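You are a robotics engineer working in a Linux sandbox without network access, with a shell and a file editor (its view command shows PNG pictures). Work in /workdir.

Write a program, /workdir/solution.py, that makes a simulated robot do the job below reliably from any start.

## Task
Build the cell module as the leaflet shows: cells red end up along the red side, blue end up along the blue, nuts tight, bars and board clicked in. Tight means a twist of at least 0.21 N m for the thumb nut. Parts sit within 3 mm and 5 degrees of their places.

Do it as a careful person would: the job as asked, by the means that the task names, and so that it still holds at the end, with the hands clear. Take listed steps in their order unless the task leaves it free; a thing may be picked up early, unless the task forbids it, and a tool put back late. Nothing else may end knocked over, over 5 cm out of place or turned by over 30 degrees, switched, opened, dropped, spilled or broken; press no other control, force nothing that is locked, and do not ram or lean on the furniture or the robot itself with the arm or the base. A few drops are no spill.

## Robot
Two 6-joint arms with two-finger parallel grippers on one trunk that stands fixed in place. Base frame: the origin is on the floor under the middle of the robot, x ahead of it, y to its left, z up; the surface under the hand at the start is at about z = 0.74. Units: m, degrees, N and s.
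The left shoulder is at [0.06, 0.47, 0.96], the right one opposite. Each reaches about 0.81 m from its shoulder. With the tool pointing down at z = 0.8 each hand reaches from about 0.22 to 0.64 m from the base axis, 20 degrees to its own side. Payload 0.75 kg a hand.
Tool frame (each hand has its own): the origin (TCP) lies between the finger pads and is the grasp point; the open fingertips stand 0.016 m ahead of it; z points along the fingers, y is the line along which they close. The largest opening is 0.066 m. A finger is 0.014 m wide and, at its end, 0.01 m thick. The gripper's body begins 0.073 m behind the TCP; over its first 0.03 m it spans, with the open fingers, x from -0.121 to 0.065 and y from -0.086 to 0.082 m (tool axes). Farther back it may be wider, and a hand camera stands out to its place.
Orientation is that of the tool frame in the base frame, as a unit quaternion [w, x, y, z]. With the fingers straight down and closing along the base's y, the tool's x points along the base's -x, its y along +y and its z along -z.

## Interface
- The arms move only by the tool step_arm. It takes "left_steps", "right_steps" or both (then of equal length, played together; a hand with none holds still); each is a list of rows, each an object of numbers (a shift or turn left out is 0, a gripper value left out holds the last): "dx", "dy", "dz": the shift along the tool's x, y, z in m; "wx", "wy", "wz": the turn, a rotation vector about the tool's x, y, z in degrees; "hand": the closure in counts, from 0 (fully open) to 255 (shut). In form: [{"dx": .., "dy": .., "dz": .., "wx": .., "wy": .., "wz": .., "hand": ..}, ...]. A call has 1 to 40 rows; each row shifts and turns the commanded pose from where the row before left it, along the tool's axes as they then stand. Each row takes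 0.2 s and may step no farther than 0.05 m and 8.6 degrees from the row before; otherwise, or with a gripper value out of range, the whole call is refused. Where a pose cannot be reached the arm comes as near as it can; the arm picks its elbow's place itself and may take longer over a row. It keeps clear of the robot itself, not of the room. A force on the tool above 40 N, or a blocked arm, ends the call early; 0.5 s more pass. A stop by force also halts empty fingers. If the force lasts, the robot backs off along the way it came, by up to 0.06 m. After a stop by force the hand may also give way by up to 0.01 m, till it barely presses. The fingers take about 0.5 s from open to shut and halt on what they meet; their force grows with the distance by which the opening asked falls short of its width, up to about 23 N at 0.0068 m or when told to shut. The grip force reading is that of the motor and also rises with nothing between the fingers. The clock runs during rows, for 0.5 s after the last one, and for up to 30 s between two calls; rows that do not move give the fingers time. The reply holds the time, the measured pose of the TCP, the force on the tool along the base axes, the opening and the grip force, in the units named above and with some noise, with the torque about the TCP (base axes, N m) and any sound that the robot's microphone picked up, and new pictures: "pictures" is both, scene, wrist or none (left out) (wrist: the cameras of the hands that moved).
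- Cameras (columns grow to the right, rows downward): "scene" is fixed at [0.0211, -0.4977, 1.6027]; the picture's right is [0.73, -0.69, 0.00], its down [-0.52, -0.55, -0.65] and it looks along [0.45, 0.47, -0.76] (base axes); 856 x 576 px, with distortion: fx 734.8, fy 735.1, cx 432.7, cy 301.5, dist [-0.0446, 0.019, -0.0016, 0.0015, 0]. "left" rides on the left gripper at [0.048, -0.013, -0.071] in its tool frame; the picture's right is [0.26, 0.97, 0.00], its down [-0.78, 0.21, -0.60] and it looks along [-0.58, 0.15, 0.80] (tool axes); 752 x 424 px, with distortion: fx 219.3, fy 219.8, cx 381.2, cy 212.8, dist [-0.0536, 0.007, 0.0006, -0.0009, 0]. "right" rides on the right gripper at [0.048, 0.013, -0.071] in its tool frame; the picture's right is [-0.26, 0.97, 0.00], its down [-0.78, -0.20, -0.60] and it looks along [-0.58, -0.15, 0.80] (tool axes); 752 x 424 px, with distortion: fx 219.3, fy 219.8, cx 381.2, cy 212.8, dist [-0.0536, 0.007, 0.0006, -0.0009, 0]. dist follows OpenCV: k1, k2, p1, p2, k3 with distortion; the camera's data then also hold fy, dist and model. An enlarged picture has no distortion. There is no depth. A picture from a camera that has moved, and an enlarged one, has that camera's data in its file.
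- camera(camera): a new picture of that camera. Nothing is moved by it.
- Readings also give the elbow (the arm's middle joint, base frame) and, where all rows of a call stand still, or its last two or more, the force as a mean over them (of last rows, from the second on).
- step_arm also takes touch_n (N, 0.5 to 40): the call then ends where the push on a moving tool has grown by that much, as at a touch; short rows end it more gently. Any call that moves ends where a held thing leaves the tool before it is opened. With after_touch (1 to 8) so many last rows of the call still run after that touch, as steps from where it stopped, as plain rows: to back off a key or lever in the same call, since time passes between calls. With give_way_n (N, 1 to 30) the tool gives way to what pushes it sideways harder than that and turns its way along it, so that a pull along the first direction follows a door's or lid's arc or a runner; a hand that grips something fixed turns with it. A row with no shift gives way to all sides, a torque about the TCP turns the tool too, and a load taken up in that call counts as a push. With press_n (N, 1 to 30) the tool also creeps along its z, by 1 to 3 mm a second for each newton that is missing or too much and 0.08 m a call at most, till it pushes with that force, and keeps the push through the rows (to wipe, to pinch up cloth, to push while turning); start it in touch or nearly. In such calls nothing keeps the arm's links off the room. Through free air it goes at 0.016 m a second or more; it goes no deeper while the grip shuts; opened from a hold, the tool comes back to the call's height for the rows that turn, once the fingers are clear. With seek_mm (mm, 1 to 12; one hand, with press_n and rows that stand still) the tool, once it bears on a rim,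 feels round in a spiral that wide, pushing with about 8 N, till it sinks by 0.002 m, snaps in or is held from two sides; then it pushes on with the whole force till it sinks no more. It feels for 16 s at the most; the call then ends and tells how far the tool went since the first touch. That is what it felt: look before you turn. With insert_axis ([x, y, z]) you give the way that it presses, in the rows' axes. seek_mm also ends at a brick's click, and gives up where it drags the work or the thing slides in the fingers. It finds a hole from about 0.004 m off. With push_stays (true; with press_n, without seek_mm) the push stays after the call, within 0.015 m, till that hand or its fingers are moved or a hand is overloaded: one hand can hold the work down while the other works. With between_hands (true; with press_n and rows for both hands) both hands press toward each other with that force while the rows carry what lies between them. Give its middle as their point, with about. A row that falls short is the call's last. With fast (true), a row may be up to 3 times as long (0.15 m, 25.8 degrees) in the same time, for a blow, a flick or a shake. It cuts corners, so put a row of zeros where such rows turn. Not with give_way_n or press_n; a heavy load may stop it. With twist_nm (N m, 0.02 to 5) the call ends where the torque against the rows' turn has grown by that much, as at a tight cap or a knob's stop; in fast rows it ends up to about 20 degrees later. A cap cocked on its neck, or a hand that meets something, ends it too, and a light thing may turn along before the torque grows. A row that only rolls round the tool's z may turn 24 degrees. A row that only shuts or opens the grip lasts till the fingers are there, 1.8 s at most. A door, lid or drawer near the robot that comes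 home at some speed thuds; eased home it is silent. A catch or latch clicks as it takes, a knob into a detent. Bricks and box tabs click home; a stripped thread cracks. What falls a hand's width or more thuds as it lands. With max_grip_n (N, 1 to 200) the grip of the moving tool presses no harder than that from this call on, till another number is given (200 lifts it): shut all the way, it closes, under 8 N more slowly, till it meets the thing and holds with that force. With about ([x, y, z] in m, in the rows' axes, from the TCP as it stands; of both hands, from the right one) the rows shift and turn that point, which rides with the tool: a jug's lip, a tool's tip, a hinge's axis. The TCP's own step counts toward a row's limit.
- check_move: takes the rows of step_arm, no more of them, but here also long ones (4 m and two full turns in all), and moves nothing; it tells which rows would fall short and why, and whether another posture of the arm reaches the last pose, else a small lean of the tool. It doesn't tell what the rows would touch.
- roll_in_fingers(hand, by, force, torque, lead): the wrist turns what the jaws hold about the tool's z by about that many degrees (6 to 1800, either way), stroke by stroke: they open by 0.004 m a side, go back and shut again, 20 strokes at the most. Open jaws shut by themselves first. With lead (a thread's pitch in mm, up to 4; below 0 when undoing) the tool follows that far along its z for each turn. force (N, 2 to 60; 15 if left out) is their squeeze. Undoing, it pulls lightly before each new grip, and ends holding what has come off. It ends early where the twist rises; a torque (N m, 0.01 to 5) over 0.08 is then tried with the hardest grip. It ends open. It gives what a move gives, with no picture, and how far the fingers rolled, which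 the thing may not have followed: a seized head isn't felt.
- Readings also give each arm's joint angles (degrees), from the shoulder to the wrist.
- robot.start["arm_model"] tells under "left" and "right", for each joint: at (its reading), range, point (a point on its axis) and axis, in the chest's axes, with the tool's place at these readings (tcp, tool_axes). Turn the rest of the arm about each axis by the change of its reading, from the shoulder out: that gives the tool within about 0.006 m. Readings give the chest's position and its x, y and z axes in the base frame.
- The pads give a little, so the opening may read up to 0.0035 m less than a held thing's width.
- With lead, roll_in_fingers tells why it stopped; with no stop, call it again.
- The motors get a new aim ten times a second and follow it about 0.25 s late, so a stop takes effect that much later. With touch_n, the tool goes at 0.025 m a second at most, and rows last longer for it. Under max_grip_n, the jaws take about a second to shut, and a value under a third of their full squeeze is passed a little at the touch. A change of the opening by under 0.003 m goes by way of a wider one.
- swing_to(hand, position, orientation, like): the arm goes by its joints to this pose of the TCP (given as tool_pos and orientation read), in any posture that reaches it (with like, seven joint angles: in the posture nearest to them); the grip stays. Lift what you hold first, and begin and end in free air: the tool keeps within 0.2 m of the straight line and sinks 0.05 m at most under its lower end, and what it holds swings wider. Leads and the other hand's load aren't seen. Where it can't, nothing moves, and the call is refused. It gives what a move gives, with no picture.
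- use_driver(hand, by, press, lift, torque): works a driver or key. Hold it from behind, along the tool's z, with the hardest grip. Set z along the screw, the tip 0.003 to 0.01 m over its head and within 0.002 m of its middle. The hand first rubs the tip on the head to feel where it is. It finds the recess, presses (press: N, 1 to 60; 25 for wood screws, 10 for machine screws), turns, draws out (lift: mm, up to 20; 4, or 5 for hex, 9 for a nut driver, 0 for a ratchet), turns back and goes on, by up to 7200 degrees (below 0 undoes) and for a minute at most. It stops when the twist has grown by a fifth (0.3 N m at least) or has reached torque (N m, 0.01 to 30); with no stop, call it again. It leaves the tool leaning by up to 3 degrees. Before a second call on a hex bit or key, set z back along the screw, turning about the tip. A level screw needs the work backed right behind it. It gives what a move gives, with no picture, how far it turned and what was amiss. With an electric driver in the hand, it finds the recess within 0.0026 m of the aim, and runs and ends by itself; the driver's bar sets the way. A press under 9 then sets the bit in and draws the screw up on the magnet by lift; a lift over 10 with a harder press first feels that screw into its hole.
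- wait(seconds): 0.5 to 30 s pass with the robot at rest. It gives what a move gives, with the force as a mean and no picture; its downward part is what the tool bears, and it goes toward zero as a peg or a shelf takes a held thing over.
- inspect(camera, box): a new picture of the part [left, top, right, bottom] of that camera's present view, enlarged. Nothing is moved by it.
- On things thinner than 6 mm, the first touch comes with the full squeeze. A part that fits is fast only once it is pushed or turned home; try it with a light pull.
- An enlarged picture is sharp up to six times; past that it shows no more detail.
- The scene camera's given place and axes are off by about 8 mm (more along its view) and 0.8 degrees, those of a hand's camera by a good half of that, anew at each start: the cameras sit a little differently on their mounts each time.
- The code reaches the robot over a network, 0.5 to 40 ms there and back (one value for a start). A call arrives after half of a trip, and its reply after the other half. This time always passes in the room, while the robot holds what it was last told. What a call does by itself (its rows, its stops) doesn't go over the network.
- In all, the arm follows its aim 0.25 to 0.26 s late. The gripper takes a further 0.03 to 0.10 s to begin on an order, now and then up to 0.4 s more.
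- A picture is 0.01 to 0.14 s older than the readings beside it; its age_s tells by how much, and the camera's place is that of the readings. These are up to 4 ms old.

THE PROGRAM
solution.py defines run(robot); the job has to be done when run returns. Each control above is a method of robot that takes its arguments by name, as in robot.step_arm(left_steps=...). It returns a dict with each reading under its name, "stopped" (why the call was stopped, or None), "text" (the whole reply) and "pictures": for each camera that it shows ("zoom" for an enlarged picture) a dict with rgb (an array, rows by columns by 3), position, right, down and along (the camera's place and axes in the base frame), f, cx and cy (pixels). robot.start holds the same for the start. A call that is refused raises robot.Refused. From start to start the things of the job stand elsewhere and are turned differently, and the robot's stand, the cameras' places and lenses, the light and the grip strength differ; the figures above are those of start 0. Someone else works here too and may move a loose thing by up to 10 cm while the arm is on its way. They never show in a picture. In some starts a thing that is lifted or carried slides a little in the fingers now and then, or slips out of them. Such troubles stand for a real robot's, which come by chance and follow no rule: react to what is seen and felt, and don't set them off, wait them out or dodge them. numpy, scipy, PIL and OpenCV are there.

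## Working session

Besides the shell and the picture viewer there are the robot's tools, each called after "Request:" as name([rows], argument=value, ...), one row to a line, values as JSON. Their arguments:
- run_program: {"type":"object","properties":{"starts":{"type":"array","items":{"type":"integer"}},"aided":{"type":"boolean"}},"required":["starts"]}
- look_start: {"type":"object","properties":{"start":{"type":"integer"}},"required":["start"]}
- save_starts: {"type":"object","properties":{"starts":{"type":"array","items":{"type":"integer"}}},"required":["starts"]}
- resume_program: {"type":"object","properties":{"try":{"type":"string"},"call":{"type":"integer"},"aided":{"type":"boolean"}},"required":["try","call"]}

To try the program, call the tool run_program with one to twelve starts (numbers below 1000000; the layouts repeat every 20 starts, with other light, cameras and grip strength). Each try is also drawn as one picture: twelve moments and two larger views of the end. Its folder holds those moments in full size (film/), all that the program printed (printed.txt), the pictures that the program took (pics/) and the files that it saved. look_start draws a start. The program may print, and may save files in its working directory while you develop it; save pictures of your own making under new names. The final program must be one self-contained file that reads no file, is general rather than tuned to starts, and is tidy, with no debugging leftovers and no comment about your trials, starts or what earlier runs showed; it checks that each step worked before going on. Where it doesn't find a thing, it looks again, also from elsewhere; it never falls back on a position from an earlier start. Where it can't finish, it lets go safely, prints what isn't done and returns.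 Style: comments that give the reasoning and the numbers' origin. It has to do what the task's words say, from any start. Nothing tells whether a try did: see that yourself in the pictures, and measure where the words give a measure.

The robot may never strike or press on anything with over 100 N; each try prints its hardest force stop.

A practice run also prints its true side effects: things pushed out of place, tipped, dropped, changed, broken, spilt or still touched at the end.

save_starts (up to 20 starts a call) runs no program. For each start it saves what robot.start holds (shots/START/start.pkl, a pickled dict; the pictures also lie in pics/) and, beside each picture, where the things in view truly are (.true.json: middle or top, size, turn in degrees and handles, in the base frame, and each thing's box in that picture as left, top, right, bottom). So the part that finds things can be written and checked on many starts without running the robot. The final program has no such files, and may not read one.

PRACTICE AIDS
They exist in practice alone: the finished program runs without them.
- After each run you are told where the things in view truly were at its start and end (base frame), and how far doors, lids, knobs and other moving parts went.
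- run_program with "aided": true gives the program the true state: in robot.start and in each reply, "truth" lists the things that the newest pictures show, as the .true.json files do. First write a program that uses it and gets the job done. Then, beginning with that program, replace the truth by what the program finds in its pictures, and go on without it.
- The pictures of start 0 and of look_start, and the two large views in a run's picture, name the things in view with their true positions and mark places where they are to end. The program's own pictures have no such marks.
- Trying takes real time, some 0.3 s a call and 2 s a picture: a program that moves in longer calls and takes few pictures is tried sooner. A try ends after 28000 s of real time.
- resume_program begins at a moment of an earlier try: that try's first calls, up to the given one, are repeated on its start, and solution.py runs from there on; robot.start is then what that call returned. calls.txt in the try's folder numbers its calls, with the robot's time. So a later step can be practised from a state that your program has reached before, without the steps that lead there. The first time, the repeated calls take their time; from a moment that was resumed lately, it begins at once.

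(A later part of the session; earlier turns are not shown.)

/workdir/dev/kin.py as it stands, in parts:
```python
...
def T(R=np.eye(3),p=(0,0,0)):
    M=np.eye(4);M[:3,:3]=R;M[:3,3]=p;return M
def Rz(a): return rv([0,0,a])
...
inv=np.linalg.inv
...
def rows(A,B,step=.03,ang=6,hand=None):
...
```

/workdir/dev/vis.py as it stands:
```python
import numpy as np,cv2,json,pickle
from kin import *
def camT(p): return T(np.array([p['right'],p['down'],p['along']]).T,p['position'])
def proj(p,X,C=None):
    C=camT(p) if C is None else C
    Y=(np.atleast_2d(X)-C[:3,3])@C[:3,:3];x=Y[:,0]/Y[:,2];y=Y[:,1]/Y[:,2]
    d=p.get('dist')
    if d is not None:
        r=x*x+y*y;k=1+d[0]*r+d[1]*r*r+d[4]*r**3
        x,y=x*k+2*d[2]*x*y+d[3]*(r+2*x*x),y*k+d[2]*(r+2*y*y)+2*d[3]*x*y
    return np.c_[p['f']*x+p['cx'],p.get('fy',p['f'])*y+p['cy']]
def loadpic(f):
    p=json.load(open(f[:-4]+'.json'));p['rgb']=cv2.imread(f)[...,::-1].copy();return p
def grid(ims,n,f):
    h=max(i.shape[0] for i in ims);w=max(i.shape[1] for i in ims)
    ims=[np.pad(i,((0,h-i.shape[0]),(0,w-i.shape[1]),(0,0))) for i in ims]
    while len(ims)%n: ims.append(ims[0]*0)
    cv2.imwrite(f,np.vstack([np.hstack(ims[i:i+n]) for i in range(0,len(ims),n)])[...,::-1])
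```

View /workdir/v/a.png

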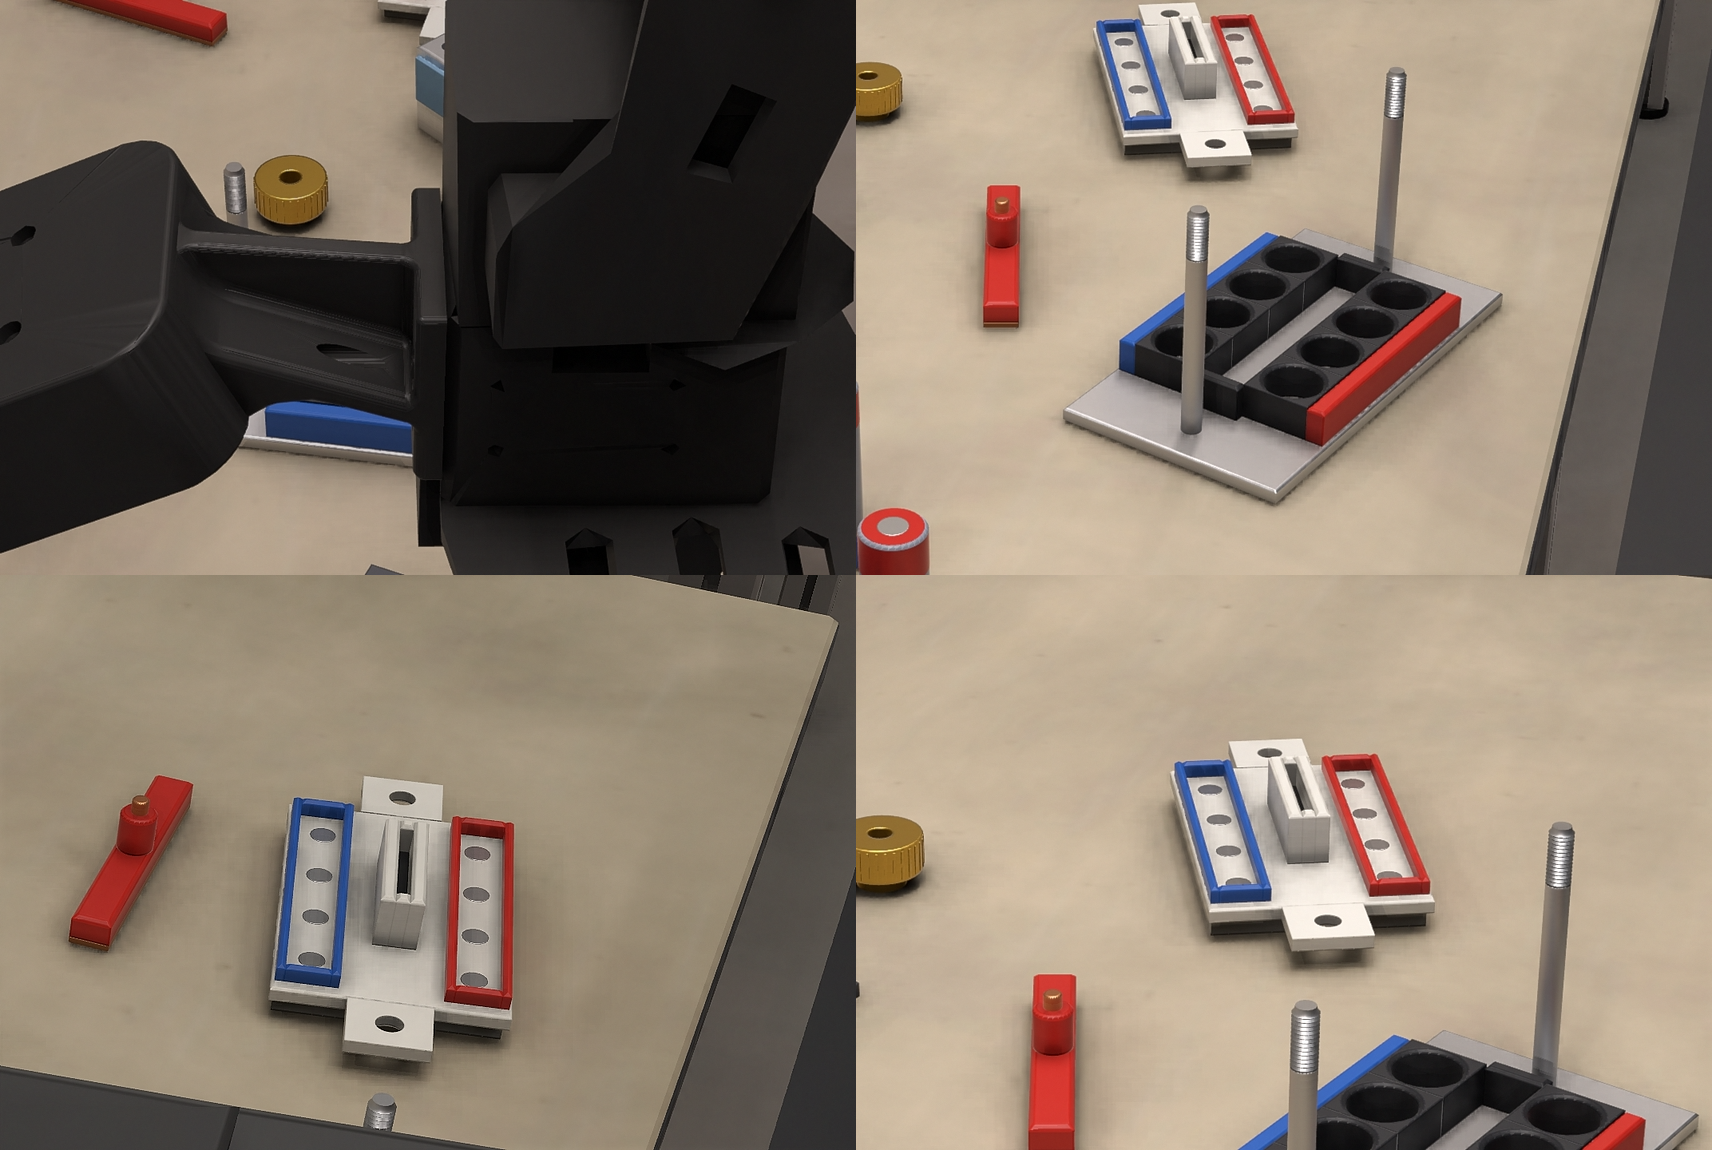

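View /workdir/v/b.png

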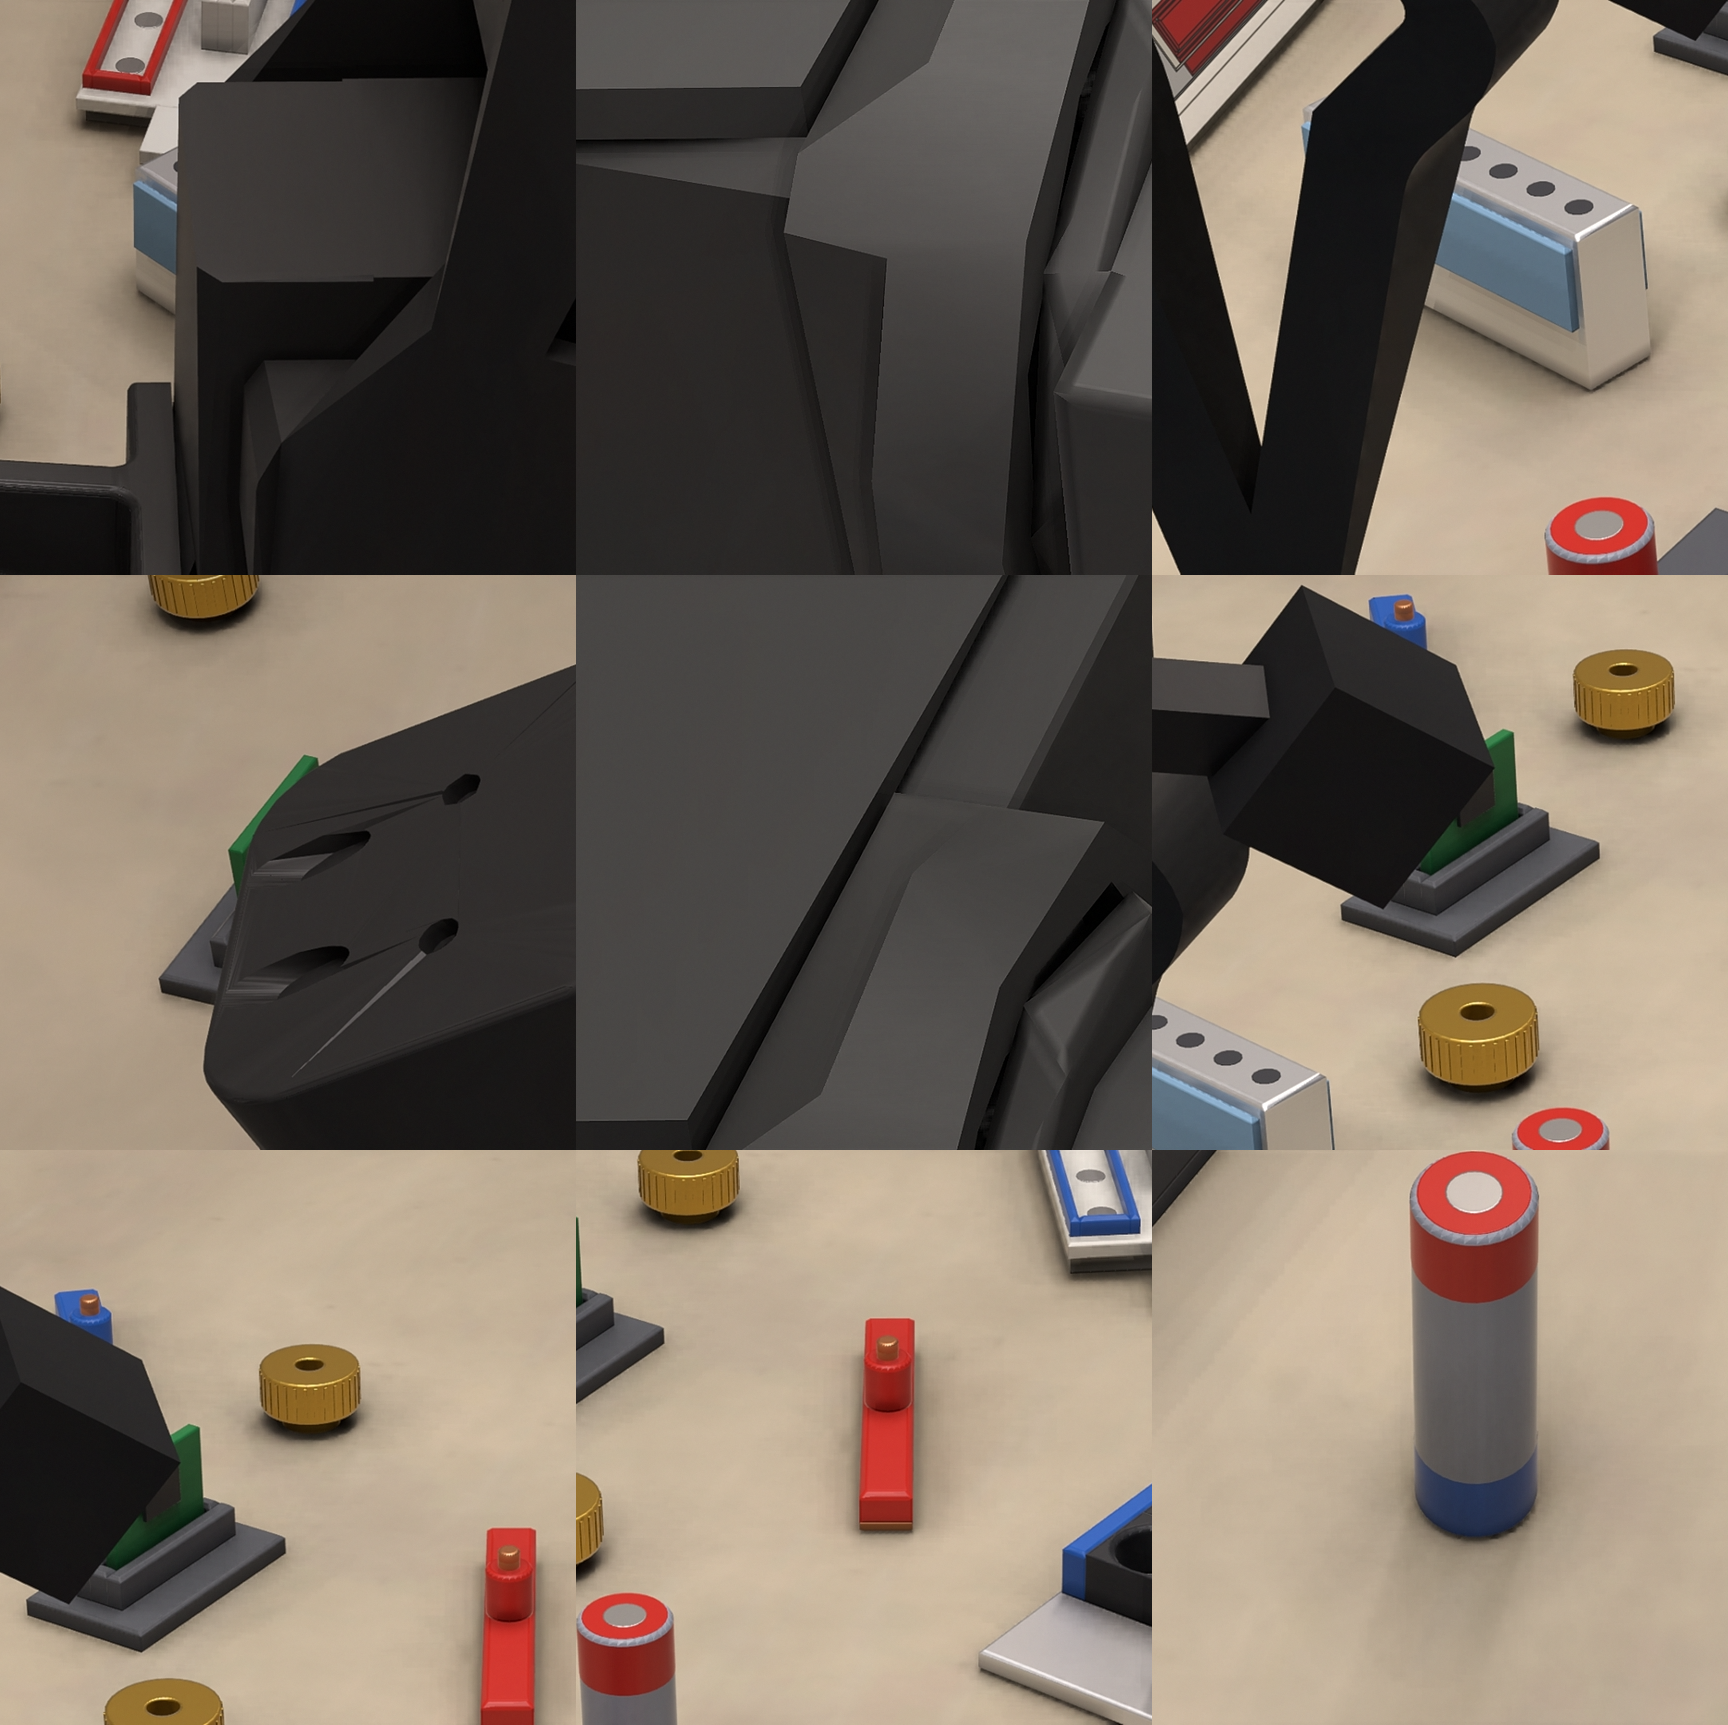

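View /workdir/v/c.png

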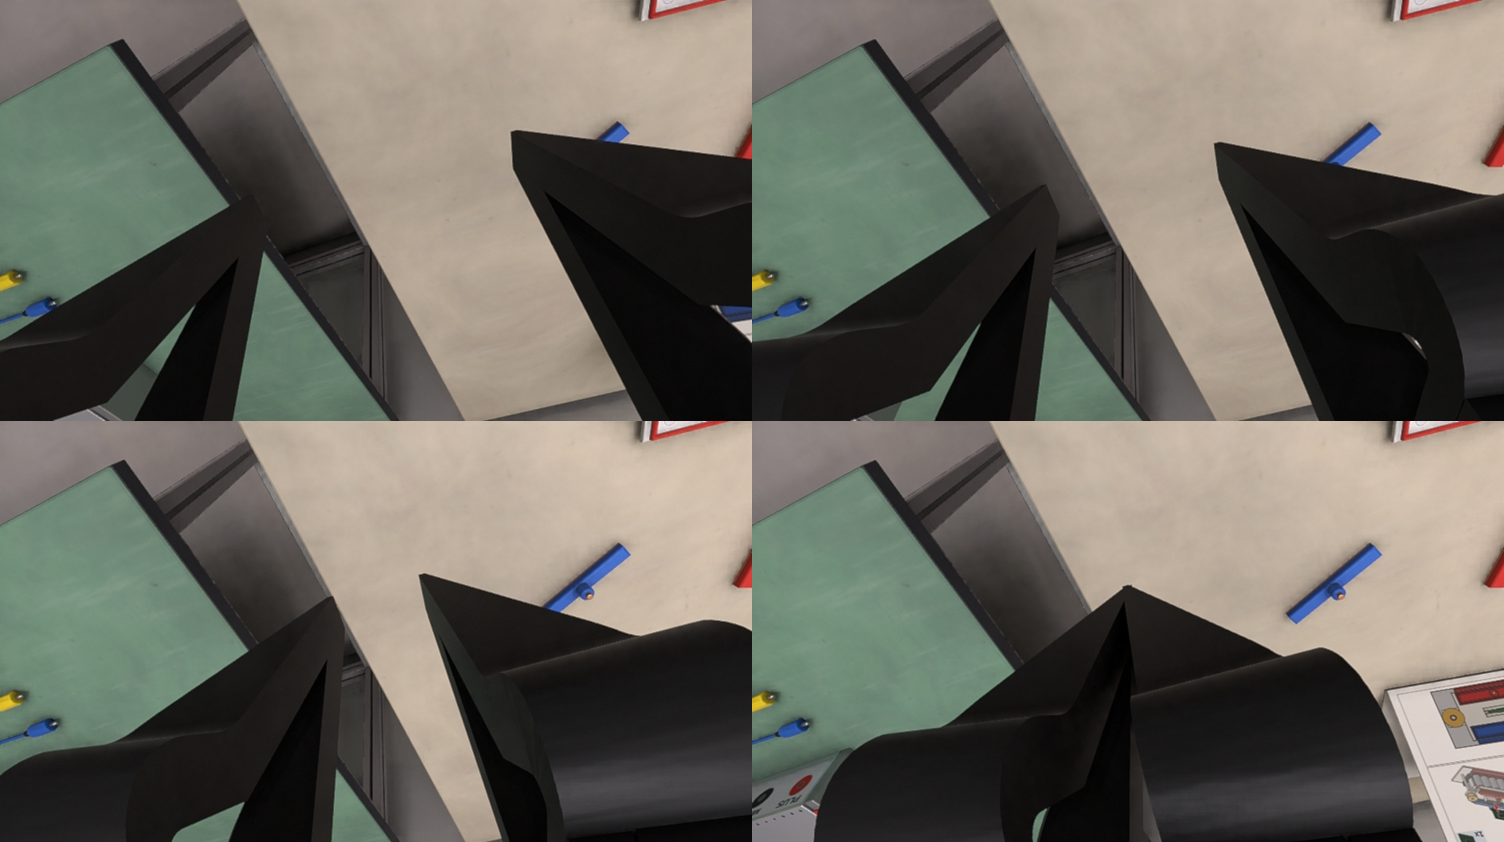

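```bash
cd /workdir; cat > dev/meas.py <<'E'
import sys;sys.path.insert(0,'dev')
from vis import *
from scipy.optimize import least_squares
def setup(i,p,name,anch,near=None):
    Th=json.load(open(f'shots/{i}/pics/000_scene.true.json'))['things']
    t=min([t for t in Th if t['name']==name],key=lambda t:np.linalg.norm(proj(p,t['centre'])[0]-anch[0][1]))
    O=T(Rz(np.radians(t['yaw'])),[*t['centre'][:2],.74])
    C0=inv(O)@camT(p)
    def C(x): return T(Rz(x[2]),[x[0],x[1],x[3]])@C0
    r=least_squares(lambda x:np.r_[np.concatenate([proj(p,np.array(a)/1e3,C(x))[0]-u for a,u in anch]),x[2]*100,x[3]*100],np.zeros(4))
    print(name,r.x,r.fun.round(1));Cc=C(r.x)
    def ray(u): return Cc[:3,:3]@np.array([(u[0]-p['cx'])/p['f'],(u[1]-p['cy'])/p['f'],1])
    def onz(u,z): d=ray(u);return ((Cc[:3,3]+d*(z/1e3-Cc[2,3])/d[2])*1e3).round(1)
    def vert(u,xy): d=ray(u);s=(np.array(xy[:2])/1e3-Cc[:2,3])@d[:2]/(d[:2]@d[:2]);return ((Cc[:3,3]+d*s)*1e3).round(1)
    return onz,vert
L=pickle.load(open('runs/005_start12/log.pkl','rb'));P={e['tag']:e['pic'] for e in L}
def sh(u,a=856,b=0): return np.array(u)-[a,b]
onz,vert=setup(12,P['black cell holder'],'black cell holder',[((-86,-46,5),sh((1277,491))),((-86,46,5),sh((1063,408))),((86,-46,5),sh((1501,294))),((86,46,5),sh((1304,229)))])
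print('base bottom',vert(sh((1277,503)),(-86,-46)))
s=onz(sh((1192,430)),5);print('stud',s,vert(sh((1198,211)),s),vert(sh((1196,259)),s),onz(sh((1182,430)),5),onz(sh((1203,430)),5))
a=onz(sh((1323,446)),5);h=vert(sh((1323,416)),a);print('stripe',a,h,onz(sh((1306,439)),5),onz(sh((1461,297)),h[2]))
for u in [(1294,383),(1330,351),(1365,323),(1398,295),(1184,341),(1224,313),(1258,286),(1292,259),(1265,383),(1323,383)]: print(onz(sh(u),h[2]),end='')
print('\nendblock',onz(sh((1238,420)),5),onz(sh((1238,390)),h[2]),onz(sh((1247,383)),h[2]),onz(sh((1338,259)),h[2]),onz(sh((1372,272)),h[2]),onz(sh((1345,254)),h[2]),onz(sh((1335,287)),5),onz(sh((1360,296)),5))
Z=[loadpic(f'runs/003_start1/pics/{k:03d}_zoom.png') for k in range(9,15)]
onz,vert=setup(1,Z[1],'white top holder',[((-70,0,14),sh((1400,92))),((70,0,14),sh((1154,470)))])
for n,u,z in [('ear',(1088,482),14),('ear',(1180,528),14),('ear',(1222,460),14),('ear',(1138,413),14),('plate',(1056,374),14),('plate',(1309,494),14),('plate',(1499,176),14),
 ('redout',(1066,349),19),('redout',(1132,378),19),('redout',(1324,99),19),('redout',(1265,75),19),('redin',(1080,346),19),('redin',(1127,367),19),('dot',(1130,338),14),('dot',(1180,266),14),('dot',(1226,198),14),('dot',(1271,132),14),('dotedge',(1146,338),14),('hole',(1172,470),14),
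 ('hous',(1217,294),32),('hous',(1262,311),32),('hous',(1351,174),32),('hous',(1308,156),32),('housb',(1217,327),14),('housb',(1262,347),14),('slot',(1241,288),32),('slot',(1255,290),32),('slot',(1323,178),32)]: print(n,onz(sh(u),z),end='; ')
print();a=onz(sh((1180,528)),14);print('earbot',vert(sh((1180,541)),a));a=onz(sh((1309,494)),14);print('platebot',vert(sh((1309,506)),a));a=onz(sh((1132,392)),14);print('frame',a,vert(sh((1132,378)),a))
onz,vert=setup(1,Z[2],'cooling strip',[((39,0,44),sh((230,750),0,576)),((-39,0,44),sh((662,843),0,576))])
for u in [(188,707),(717,821),(711,897),(170,781),(230,750),(248,750),(301,765)]: print(onz(sh(u,0,576),44),end='')
print(onz(sh((143,930),0,576),0),onz(sh((669,1046),0,576),0),[vert(sh(u,0,576),xy) for u,xy in [((178,803),(48,12.5)),((162,881),(48,12.5)),((696,916),(-48,12.5)),((675,995),(-48,12.5))]])
onz,vert=setup(1,Z[3],'thumb nut',[((0,0,19),sh((1086,857),856,576))])
e=onz(sh((1086,908),856,576),19);print(e,onz(sh((1109,857),856,576),19),onz(sh((1158,860),856,576),19),vert(sh((1086,952),856,576),e))
onz,vert=setup(1,Z[3],'green monitor board',[((-20,0,42),sh((1476,692),856,576)),((20,0,42),sh((1484,820),856,576))])
for u,z in [((1467,692),42),((1486,692),42),((1375,1005),0),((1567,1013),0),((1367,773),4),((1550,780),4),((1375,990),4),((1433,962),4),((1511,965),4),((1432,933),14),((1512,936),14),((1427,763),14)]: print(onz(sh(u,856,576),z),end='')
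onz,vert=setup(1,Z[4],'blue collector bar',[((0,0,31),sh((601,1449),0,1152))])
a=onz(sh((581,1668),0,1152),0);print(a,onz(sh((633,1668),0,1152),0),vert(sh((581,1647),0,1152),a),vert(sh((581,1663),0,1152),a),vert(sh((599,1463),0,1152),(0,0)),onz(sh((577,1465),0,1152),26),onz(sh((621,1465),0,1152),26),onz(sh((611,1449),0,1152),31))
onz,vert=setup(1,Z[5],'round cell',[((0,0,70),sh((1058,1546),856,1152))])
e=onz(sh((1058,1565),856,1152),70);print(e,onz(sh((1070,1546),856,1152),70),[vert(sh(u,856,1152),e) for u in[(1061,1595),(1067,1689),(1069,1717)]])
onz,vert=setup(1,Z[5],'round cell',[((0,0,75),sh((1267,1408),856,1152))])
a=onz(sh((1490,1675),856,1152),0);h=vert(sh((1492,1630),856,1152),a);print(a,h,[onz(sh(u,856,1152),h[2]) for u in[(1198,1371),(1452,1366),(1272,1597),(1415,1594),(1445,1594)]])
E
python3 dev/meas.py
```

```text
black cell holder [-0.0193 -0.0069  0.0007 -0.0049] [-0.7 -0.1  0.7  0.2  0.7 -0.3 -0.7  0.2  0.1 -0.5]
base bottom [-85.8 -46.4  -0.1]
stud [-70.5  -0.5   5. ] [-70.7  -0.2  95.6] [-70.8  -0.1  76.5] [-72.6   2.4   5. ] [-68.1  -3.8   5. ]
stripe [-51.5 -44.6   5. ] [-51.8 -44.   17.8] [-51.2 -37.3   5. ] [ 53.7 -43.8  17.8]
[-38.7 -24.   17.8][-11.3 -23.2  17.8][ 14.4 -23.5  17.8][ 40.7 -23.2  17.8][-37.4  25.1  17.8][-10.9  24.1  17.8][14.7 24.6 17.8][41.2 25.1 17.8][-45.  -15.4  17.8][-32.5 -32.6  17.8]
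endblock [-54.9 -10.5   5. ] [-54.9 -10.   17.8] [-48.9 -10.1  17.8] [51.9 10.3 17.8] [50.7 -6.  17.8] [57.2 10.1 17.8] [51.5 10.6  5. ] [51.1 -1.1  5. ]
white top holder [-0.0046  0.0053 -0.0051 -0.0205] [-0.   0.4  0.  -0.3 -0.5 -2. ]
ear [ 80.9 -13.4  14. ]; ear [81.1 14.7 14. ]; ear [59.4 14.5 14. ]; ear [ 57.7 -12.5  14. ]; plate [ 57.7 -38.5  14. ]; plate [57.5 39.5 14. ]; plate [-56.1  39.6  14. ]; redout [ 52.5 -38.1  19. ]; redout [ 52.  -17.5  19. ]; redout [-53.9 -16.9  19. ]; redout [-53.8 -36.8  19. ]; redin [ 50.  -35.3  19. ]; redin [ 49.7 -20.5  19. ]; dot [ 39.  -26.7  14. ]; dot [ 12.7 -26.6  14. ]; dot [-13.2 -26.8  14. ]; dot [-39.6 -26.9  14. ]; dotedge [ 37.  -22.8  14. ]; hole [67.9  4.3 14. ]; hous [26.3 -5.6 32. ]; hous [25.3  7.8 32. ]; hous [-25.1   7.8  32. ]; hous [-25.1  -5.9  32. ]; housb [25.1 -7.3 14. ]; housb [24.9  6.8 14. ]; slot [21.7 -0.8 32. ]; slot [20.5  2.9 32. ]; slot [-20.3   1.5  32. ]; 
earbot [81.3 14.4  7.8]
platebot [57.6 39.4  8.2]
frame [ 53.  -17.3  14. ] [ 52.7 -17.   20.5]
cooling strip [-0.0066 -0.0162  0.0063 -0.0324] [ 0.4  0.3 -0.4 -0.2  0.6 -3.2]
[48.2 -8.6 44. ][-48.2  -8.3  44. ][-48.5  10.6  44. ][48.3 10.9 44. ][39. -0. 44.][35.9 -1.  44. ][26.  -0.1 44. ][49.1  8.6  0. ] [-48.9   8.    0. ] [array([46.2, 12.4, 40.3]), array([46.8, 12.4, 18.8]), array([-46.7,  12.3,  40.2]), array([-46.9,  12.4,  18.7])]
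thumb nut [ 0.0129  0.0196  0.     -0.    ] [-0.  0.  0. -0.]
[12.4 10.6 19. ] [-3.3  3.8 19. ] [-9.7 12.5 19. ] [12.3 10.8  5.9]
green monitor board [-0.0031  0.0067  0.0055 -0.021 ] [-0.3  1.   0.3 -1.   0.5 -2.1]
[-20.2  -1.8  42. ][-20.4   2.3  42. ][ 32.6 -20.    0. ][33. 20.  0.][-36.4 -20.2   4. ][-36.1  20.1   4. ][ 32.2 -20.2   4. ][23.2 -7.8  4. ][23.3  8.5  4. ][24.9 -8.8 14. ][25.   7.8 14. ][-28.9  -7.9  14. ]blue collector bar [-0.0114 -0.0019 -0.     -0.    ] [ 0.  0. -0. -0.]
[-51.7   6.7   0. ] [-50.8  -7.9   0. ] [-51.3   7.9   9.7] [-51.6   7.    2.3] [-0.1 -0.4 24.5] [-2.3  6.4 26. ] [-1.5 -6.3 26. ] [ 0.1 -2.9 31. ]
round cell [-0.0122  0.0376  0.      0.    ] [0. 0. 0. 0.]
[-1.4 13.3 70. ] [-4.6  0.1 70. ] [array([-1.5, 13.3, 56.6]), array([-0.7, 13.4, 13.4]), array([-0.5, 13.4,  0.1])]
round cell [-0.0072  0.0059  0.      0.    ] [-0.  0.  0.  0.]
[85.1 84.5  0. ] [85.1 84.9 21.5] [array([-129. ,  -29. ,   21.5]), array([-126.7,   85.1,   21.5]), array([56.5, -0.9, 21.5]), array([57.7, 56.3, 21.5]), array([58.5, 68.3, 21.5])]
```

```bash
cd /workdir; mkdir -p src; cat > src/p1_geom.py <<'E'
import itertools

import cv2
import numpy as np
from scipy.spatial.transform import Rotation

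cv2.setNumThreads(1)
MM = 1e-3
DEG = np.pi / 180
TABLE = 0.74
EYE = np.eye(3)
UP = EYE[2]
inv = np.linalg.inv
norm = np.linalg.norm


# ---------------------------------------------------------------- poses

def turn(vector):
    return cv2.Rodrigues(np.asarray(vector, float))[0]


def turn_of(matrix):
    return Rotation.from_matrix(matrix).as_rotvec()


def rx(a):
    return turn([a, 0, 0])


def ry(a):
    return turn([0, a, 0])


def rz(a):
    return turn([0, 0, a])


def pose(rotation=EYE, place=(0, 0, 0)):
    m = np.eye(4)
    m[:3, :3], m[:3, 3] = rotation, place
    return m


def shift(x=0.0, y=0.0, z=0.0):
    return pose(EYE, (x, y, z))


def apply(m, points):
    return np.asarray(points) @ m[:3, :3].T + m[:3, 3]


def nudged(m, d):
    """Pose m shifted by d[:3] and turned by d[3:] about its own origin, in the outer axes."""
    return pose(turn(d[3:]) @ m[:3, :3], m[:3, 3] + d[:3])


def gap(a, b):
    """The nudge that takes pose b to pose a."""
    return np.r_[a[:3, 3] - b[:3, 3], turn_of(a[:3, :3] @ b[:3, :3].T)]


def yaw_of(m):
    return np.arctan2(m[1, 0], m[0, 0])


def wrap(a):
    return (a + np.pi) % (2 * np.pi) - np.pi


def unit(v):
    return v / np.maximum(norm(v, axis=-1, keepdims=True), 1e-12)


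def spread(*sigmas):
    return np.diag(np.square(sigmas))
E
cat > src/p2_shapes.py <<'E'


# ---------------------------------------------------------------- shapes of the parts

WOOD, RED, BLUE, GOLD, GREEN, PAD, BLACK, SLATE, GREY, METAL, WHITE, COPPER, DOT, HIDDEN = range(14)


class Shape:
    """A part as boxes (colour, x0, x1, y0, y1, z0, z1), upright cylinders (colour, x, y, r, z0, z1)
    and bores (x, y, r, z0, z1) through them, all given in mm, with its origin under its middle."""

    def __init__(self, boxes=(), cylinders=(), bores=()):
        boxes = np.array(boxes, float).reshape(-1, 7)
        cylinders = np.array(cylinders, float).reshape(-1, 6)
        self.colours = np.r_[boxes[:, 0], cylinders[:, 0]].astype(int)
        self.low = np.minimum(boxes[:, 1::2], boxes[:, 2::2]) * MM
        self.high = np.maximum(boxes[:, 1::2], boxes[:, 2::2]) * MM
        self.cylinders = cylinders[:, 1:] * MM
        self.bores = np.array(bores, float).reshape(-1, 5) * MM
        self.points, self.tangents = self._edges()
        self.middle = (self.points.min(0) + self.points.max(0)) / 2
        self.radius = norm(self.points - self.middle, axis=1).max() + MM

    def _edges(self):
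        points, tangents = [], []
        for low, high in zip(self.low, self.high):
            for axis in range(3):
                n = int(np.clip((high[axis] - low[axis]) / (3 * MM), 2, 24))
                for ends in itertools.product((low, high), repeat=2):
                    p = np.empty((n, 3))
                    p[:, axis] = low[axis] + (high[axis] - low[axis]) * (np.arange(n) + 0.5) / n
                    for k in (0, 1):
                        p[:, (axis + 1 + k) % 3] = ends[k][(axis + 1 + k) % 3]
                    points.append(p)
                    tangents.append(np.tile(EYE[axis], (n, 1)))
        for x, y, r, z0, z1 in np.r_[self.cylinders, self.bores]:
            a = np.linspace(0, 2 * np.pi, 28 if r > 8 * MM else 12, endpoint=False) + 0.1
            for z in (z0, z1) if z1 - z0 > 0.5 * MM else (z1,):
                points.append(np.c_[x + r * np.cos(a), y + r * np.sin(a), z + 0 * a])
                tangents.append(np.c_[-np.sin(a), np.cos(a), 0 * a])
        return np.concatenate(points), np.concatenate(tangents)

    def edges_from(self, eye):
        """Points and tangents on the fixed edges and on the cylinders' outlines as seen from eye."""
        points, tangents = [self.points], [self.tangents]
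        for x, y, r, z0, z1 in self.cylinders:
            away = np.hypot(eye[0] - x, eye[1] - y)
            n = int((z1 - z0) / (2.5 * MM))
            if n and away > 1.05 * r:
                z = z0 + (z1 - z0) * (np.arange(n) + 0.5) / n
                for side in (-1, 1):
                    a = np.arctan2(eye[1] - y, eye[0] - x) + side * np.arccos(r / away)
                    points.append(np.c_[x + r * np.cos(a) + 0 * z, y + r * np.sin(a) + 0 * z, z])
                    tangents.append(np.tile(UP, (n, 1)))
        return np.concatenate(points), np.concatenate(tangents)

    @staticmethod
    def _span_in_cylinders(rows, eye, rays):
        ox, oy = eye[0] - rows[:, 0], eye[1] - rows[:, 1]
        a = rays[:, :1] ** 2 + rays[:, 1:2] ** 2
        b = rays[:, :1] * ox + rays[:, 1:2] * oy
        root = np.sqrt(np.maximum(b * b - a * (ox * ox + oy * oy - rows[:, 2] ** 2), 0))
        t0, t1 = (rows[:, 3] - eye[2]) / rays[:, 2:], (rows[:, 4] - eye[2]) / rays[:, 2:]
        return (np.maximum((-b - root) / a, np.minimum(t0, t1)),
                np.minimum((-b + root) / a, np.maximum(t0, t1)))

    def cast(self, eye, rays):
        """Distance (inf for a miss) and colour of the first surface along each unit ray."""
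        rays = np.where(np.abs(rays) < 1e-7, 1e-7, rays)
        enter, leave = self._span_in_cylinders(self.cylinders, eye, rays)
        if len(self.low):
            t0, t1 = (self.low - eye) / rays[:, None], (self.high - eye) / rays[:, None]
            enter = np.c_[np.minimum(t0, t1).max(2), enter]
            leave = np.c_[np.maximum(t0, t1).min(2), leave]
        for start, end in zip(*(t.T for t in self._span_in_cylinders(self.bores, eye, rays))):
            k = np.flatnonzero(end > start)
            inside = (enter[k] > start[k, None] - 1e-6) & (enter[k] < end[k, None])
            enter[k] = np.where(inside, end[k, None], enter[k])
        enter[(enter > leave - 1e-7) | (enter < 0)] = np.inf
        first = enter.argmin(1)
        return enter[np.arange(len(rays)), first], self.colours[first]

    def distance(self, points):
        """How far each point lies outside the part (bores count as solid)."""
        p = points[:, None]
        c = self.cylinders
        to_boxes = norm(np.maximum(np.maximum(self.low - p, p - self.high), 0), axis=2)
        to_cylinders = np.hypot(np.maximum(norm(p[..., :2] - c[:, :2], axis=2) - c[:, 2], 0),
                                np.maximum(np.maximum(c[:, 3] - p[..., 2], p[..., 2] - c[:, 4]), 0))
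        return np.c_[to_boxes, to_cylinders].min(1)


SIDES = (-1, 1)
E
cat > dev/dims.py <<'E'
D0=dict(
 holder=dict(bx=86,by=46,bz=5,rx=52,ry0=10.5,ry1=37.5,rz=18,sy=44,sx=52,sz=18,ex0=51,ex1=56,hx0=13,hx1=39,hy=24,hr=11.2,tx=70,tr=4,tz=97),
 top=dict(px=57.5,py=39,pz0=8,pz1=14,kx=53,ky=37.5,ex=82,ey=14,hx=70,hr=4.7,fx1=53,fx0=50.4,fy0=17,fy1=19.7,fy2=34.5,fy3=37.3,fz=20,ox=25,oy=7,oz=32,lx=20.7,ly=2.2),
 strip=dict(x=50,y=9.5,z=44,px=47,py=12.5,pz0=18,pz1=41,pitch=13,r=3.3),
 nut=dict(r=15,z0=6,z1=19,cr=10,hr=4.5),
 bar=dict(x=50,y=7,z0=2,z1=10,pr=6.5,pz=25,tr=3,tz=31),
 board=dict(x=20,y=2,z=36,cx=8,cy=3.5,cz0=12,cz1=28),
 stand=dict(x=34,y=20,z=4,sx=25,sy=8,sz=14),
 cell=dict(r=10.5,z0=13,z1=57,z=70,br=4.6),
 rack=dict(x=100,y=55,z=22,hr=12))
from types import SimpleNamespace as N
from core import *
def make(kind,D):
    k={'redbar':'bar','bluebar':'bar'}.get(kind,kind);d=N(**D[k]);S=SIDES
    if k=='holder': return Shape([(METAL,-d.bx,d.bx,-d.by,d.by,0,d.bz)]+[(BLACK,-d.rx,d.rx,s*d.ry0,s*d.ry1,d.bz,d.rz) for s in S]+[(BLACK,s*d.ex0,s*d.ex1,-d.ry0,d.ry0,d.bz,d.rz) for s in S]+[(c,-d.sx,d.sx,s*d.ry1,s*d.sy,d.bz,d.sz) for s,c in((-1,RED),(1,BLUE))],
        [(METAL,s*d.tx,0,d.tr,d.bz,d.tz) for s in S],[(s*x,t*d.hy,d.hr,d.bz,d.rz) for s in S for t in S for x in(d.hx0,d.hx1)])
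    if k=='top': return Shape([(WHITE,-d.px,d.px,-d.py,d.py,d.pz0,d.pz1),(HIDDEN,-d.kx,d.kx,-d.ky,d.ky,0,d.pz0),(WHITE,-d.ex,d.ex,-d.ey,d.ey,d.pz0,d.pz1),(WHITE,-d.ox,d.ox,-d.oy,d.oy,d.pz1,d.oz),(HIDDEN,-d.lx,d.lx,-d.ly,d.ly,d.oz,d.oz+.1)]+
        [b for s,c in((-1,RED),(1,BLUE)) for b in[(c,-d.fx1,d.fx1,s*d.fy0,s*d.fy1,d.pz1,d.fz),(c,-d.fx1,d.fx1,s*d.fy2,s*d.fy3,d.pz1,d.fz)]+[(c,t*d.fx0,t*d.fx1,s*d.fy1,s*d.fy2,d.pz1,d.fz) for t in S]],[],[(s*d.hx,0,d.hr,d.pz0,d.pz1) for s in S])
    if k=='strip': return Shape([(METAL,-d.x,d.x,-d.y,d.y,0,d.z),(PAD,-d.px,d.px,-d.py,d.py,d.pz0,d.pz1)],[(DOT,i*d.pitch,0,d.r,d.z,d.z+.1) for i in range(-3,4)])
    if k=='nut': return Shape([],[(GOLD,0,0,d.r,d.z0,d.z1),(HIDDEN,0,0,d.cr,0,d.z0),(HIDDEN,0,0,d.hr,d.z1,d.z1+.1)])
    if k=='bar':
        c=RED if kind=='redbar' else BLUE
        return Shape([(COPPER,-d.x,d.x,-d.y,d.y,0,d.z0),(c,-d.x,d.x,-d.y,d.y,d.z0,d.z1)],[(c,0,0,d.pr,d.z1,d.pz),(COPPER,0,0,d.tr,d.pz,d.tz)])
    if k=='board': return Shape([(GREEN,-d.x,d.x,-d.y,d.y,0,d.z),(BLACK,-d.cx,d.cx,-d.cy,d.cy,d.cz0,d.cz1)])
    if k=='stand': return Shape([(SLATE,-d.x,d.x,-d.y,d.y,0,d.z),(SLATE,-d.sx,d.sx,-d.sy,d.sy,d.z,d.sz)])
    if k=='cell': return Shape([],[(BLUE,0,0,d.r,0,d.z0),(GREY,0,0,d.r,d.z0,d.z1),(RED,0,0,d.r,d.z1,d.z),(METAL,0,0,d.br,d.z,d.z+.1),(METAL,0,0,d.br,-.1,0)])
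    if k=='rack': return Shape([(SLATE,-d.x,d.x,-d.y,d.y,0,d.z)],[],[(x,y,d.hr,5,d.z) for x in(-75,-25,25,75) for y in(-27.5,27.5)])
E
cat > dev/core.py <<'E'
import glob
for _f in sorted(glob.glob('/workdir/src/p*.py')): exec(compile(open(_f).read(),_f,'exec'))
np.set_printoptions(precision=4,suppress=True,linewidth=200)
E
python3 - <<'E'
import sys;sys.path.insert(0,'dev')
import pickle,json,numpy as np,cv2
from vis import proj,grid
# finger silhouettes + colour look
L=pickle.load(open('runs/005_start12/log.pkl','rb'))
e=[e for e in L if e['tag']=='rand']
grid([e[i]['pic']['rgb'] for i in(0,3,5,18,20,25)],2,'v/a.png')
for i in (1,4,9,12):
    L=pickle.load(open(f'runs/005_start{i}/log.pkl','rb'))
    print([int(np.percentile(x['pic']['rgb'][...,1],85)) for x in L if x['tag']=='rand'])
E
```

```text
[180, 181, 191, 169, 163, 155, 165, 144, 158, 170, 163, 160, 164, 169, 174, 175, 162, 191, 186, 175, 166, 169, 156, 176, 170, 157, 166, 153, 149, 158, 156, 162]
[175, 159, 171, 179, 177, 179, 184, 200, 187, 183, 183, 187, 178, 184, 175, 176, 169, 183, 160, 191, 160, 169, 180, 177, 179, 185, 179, 178, 169, 172, 180, 180]
[150, 143, 158, 152, 147, 135, 150, 148, 159, 158, 140, 152, 157, 150, 156, 145, 146, 143, 145, 153, 133, 148, 138, 161, 148, 154, 150, 157, 158, 165, 164, 153]
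[171, 177, 190, 181, 183, 166, 171, 171, 159, 165, 179, 177, 182, 177, 158, 162, 161, 158, 170, 162, 175, 176, 163, 147, 158, 166, 166, 177, 169, 175, 162, 155]
```

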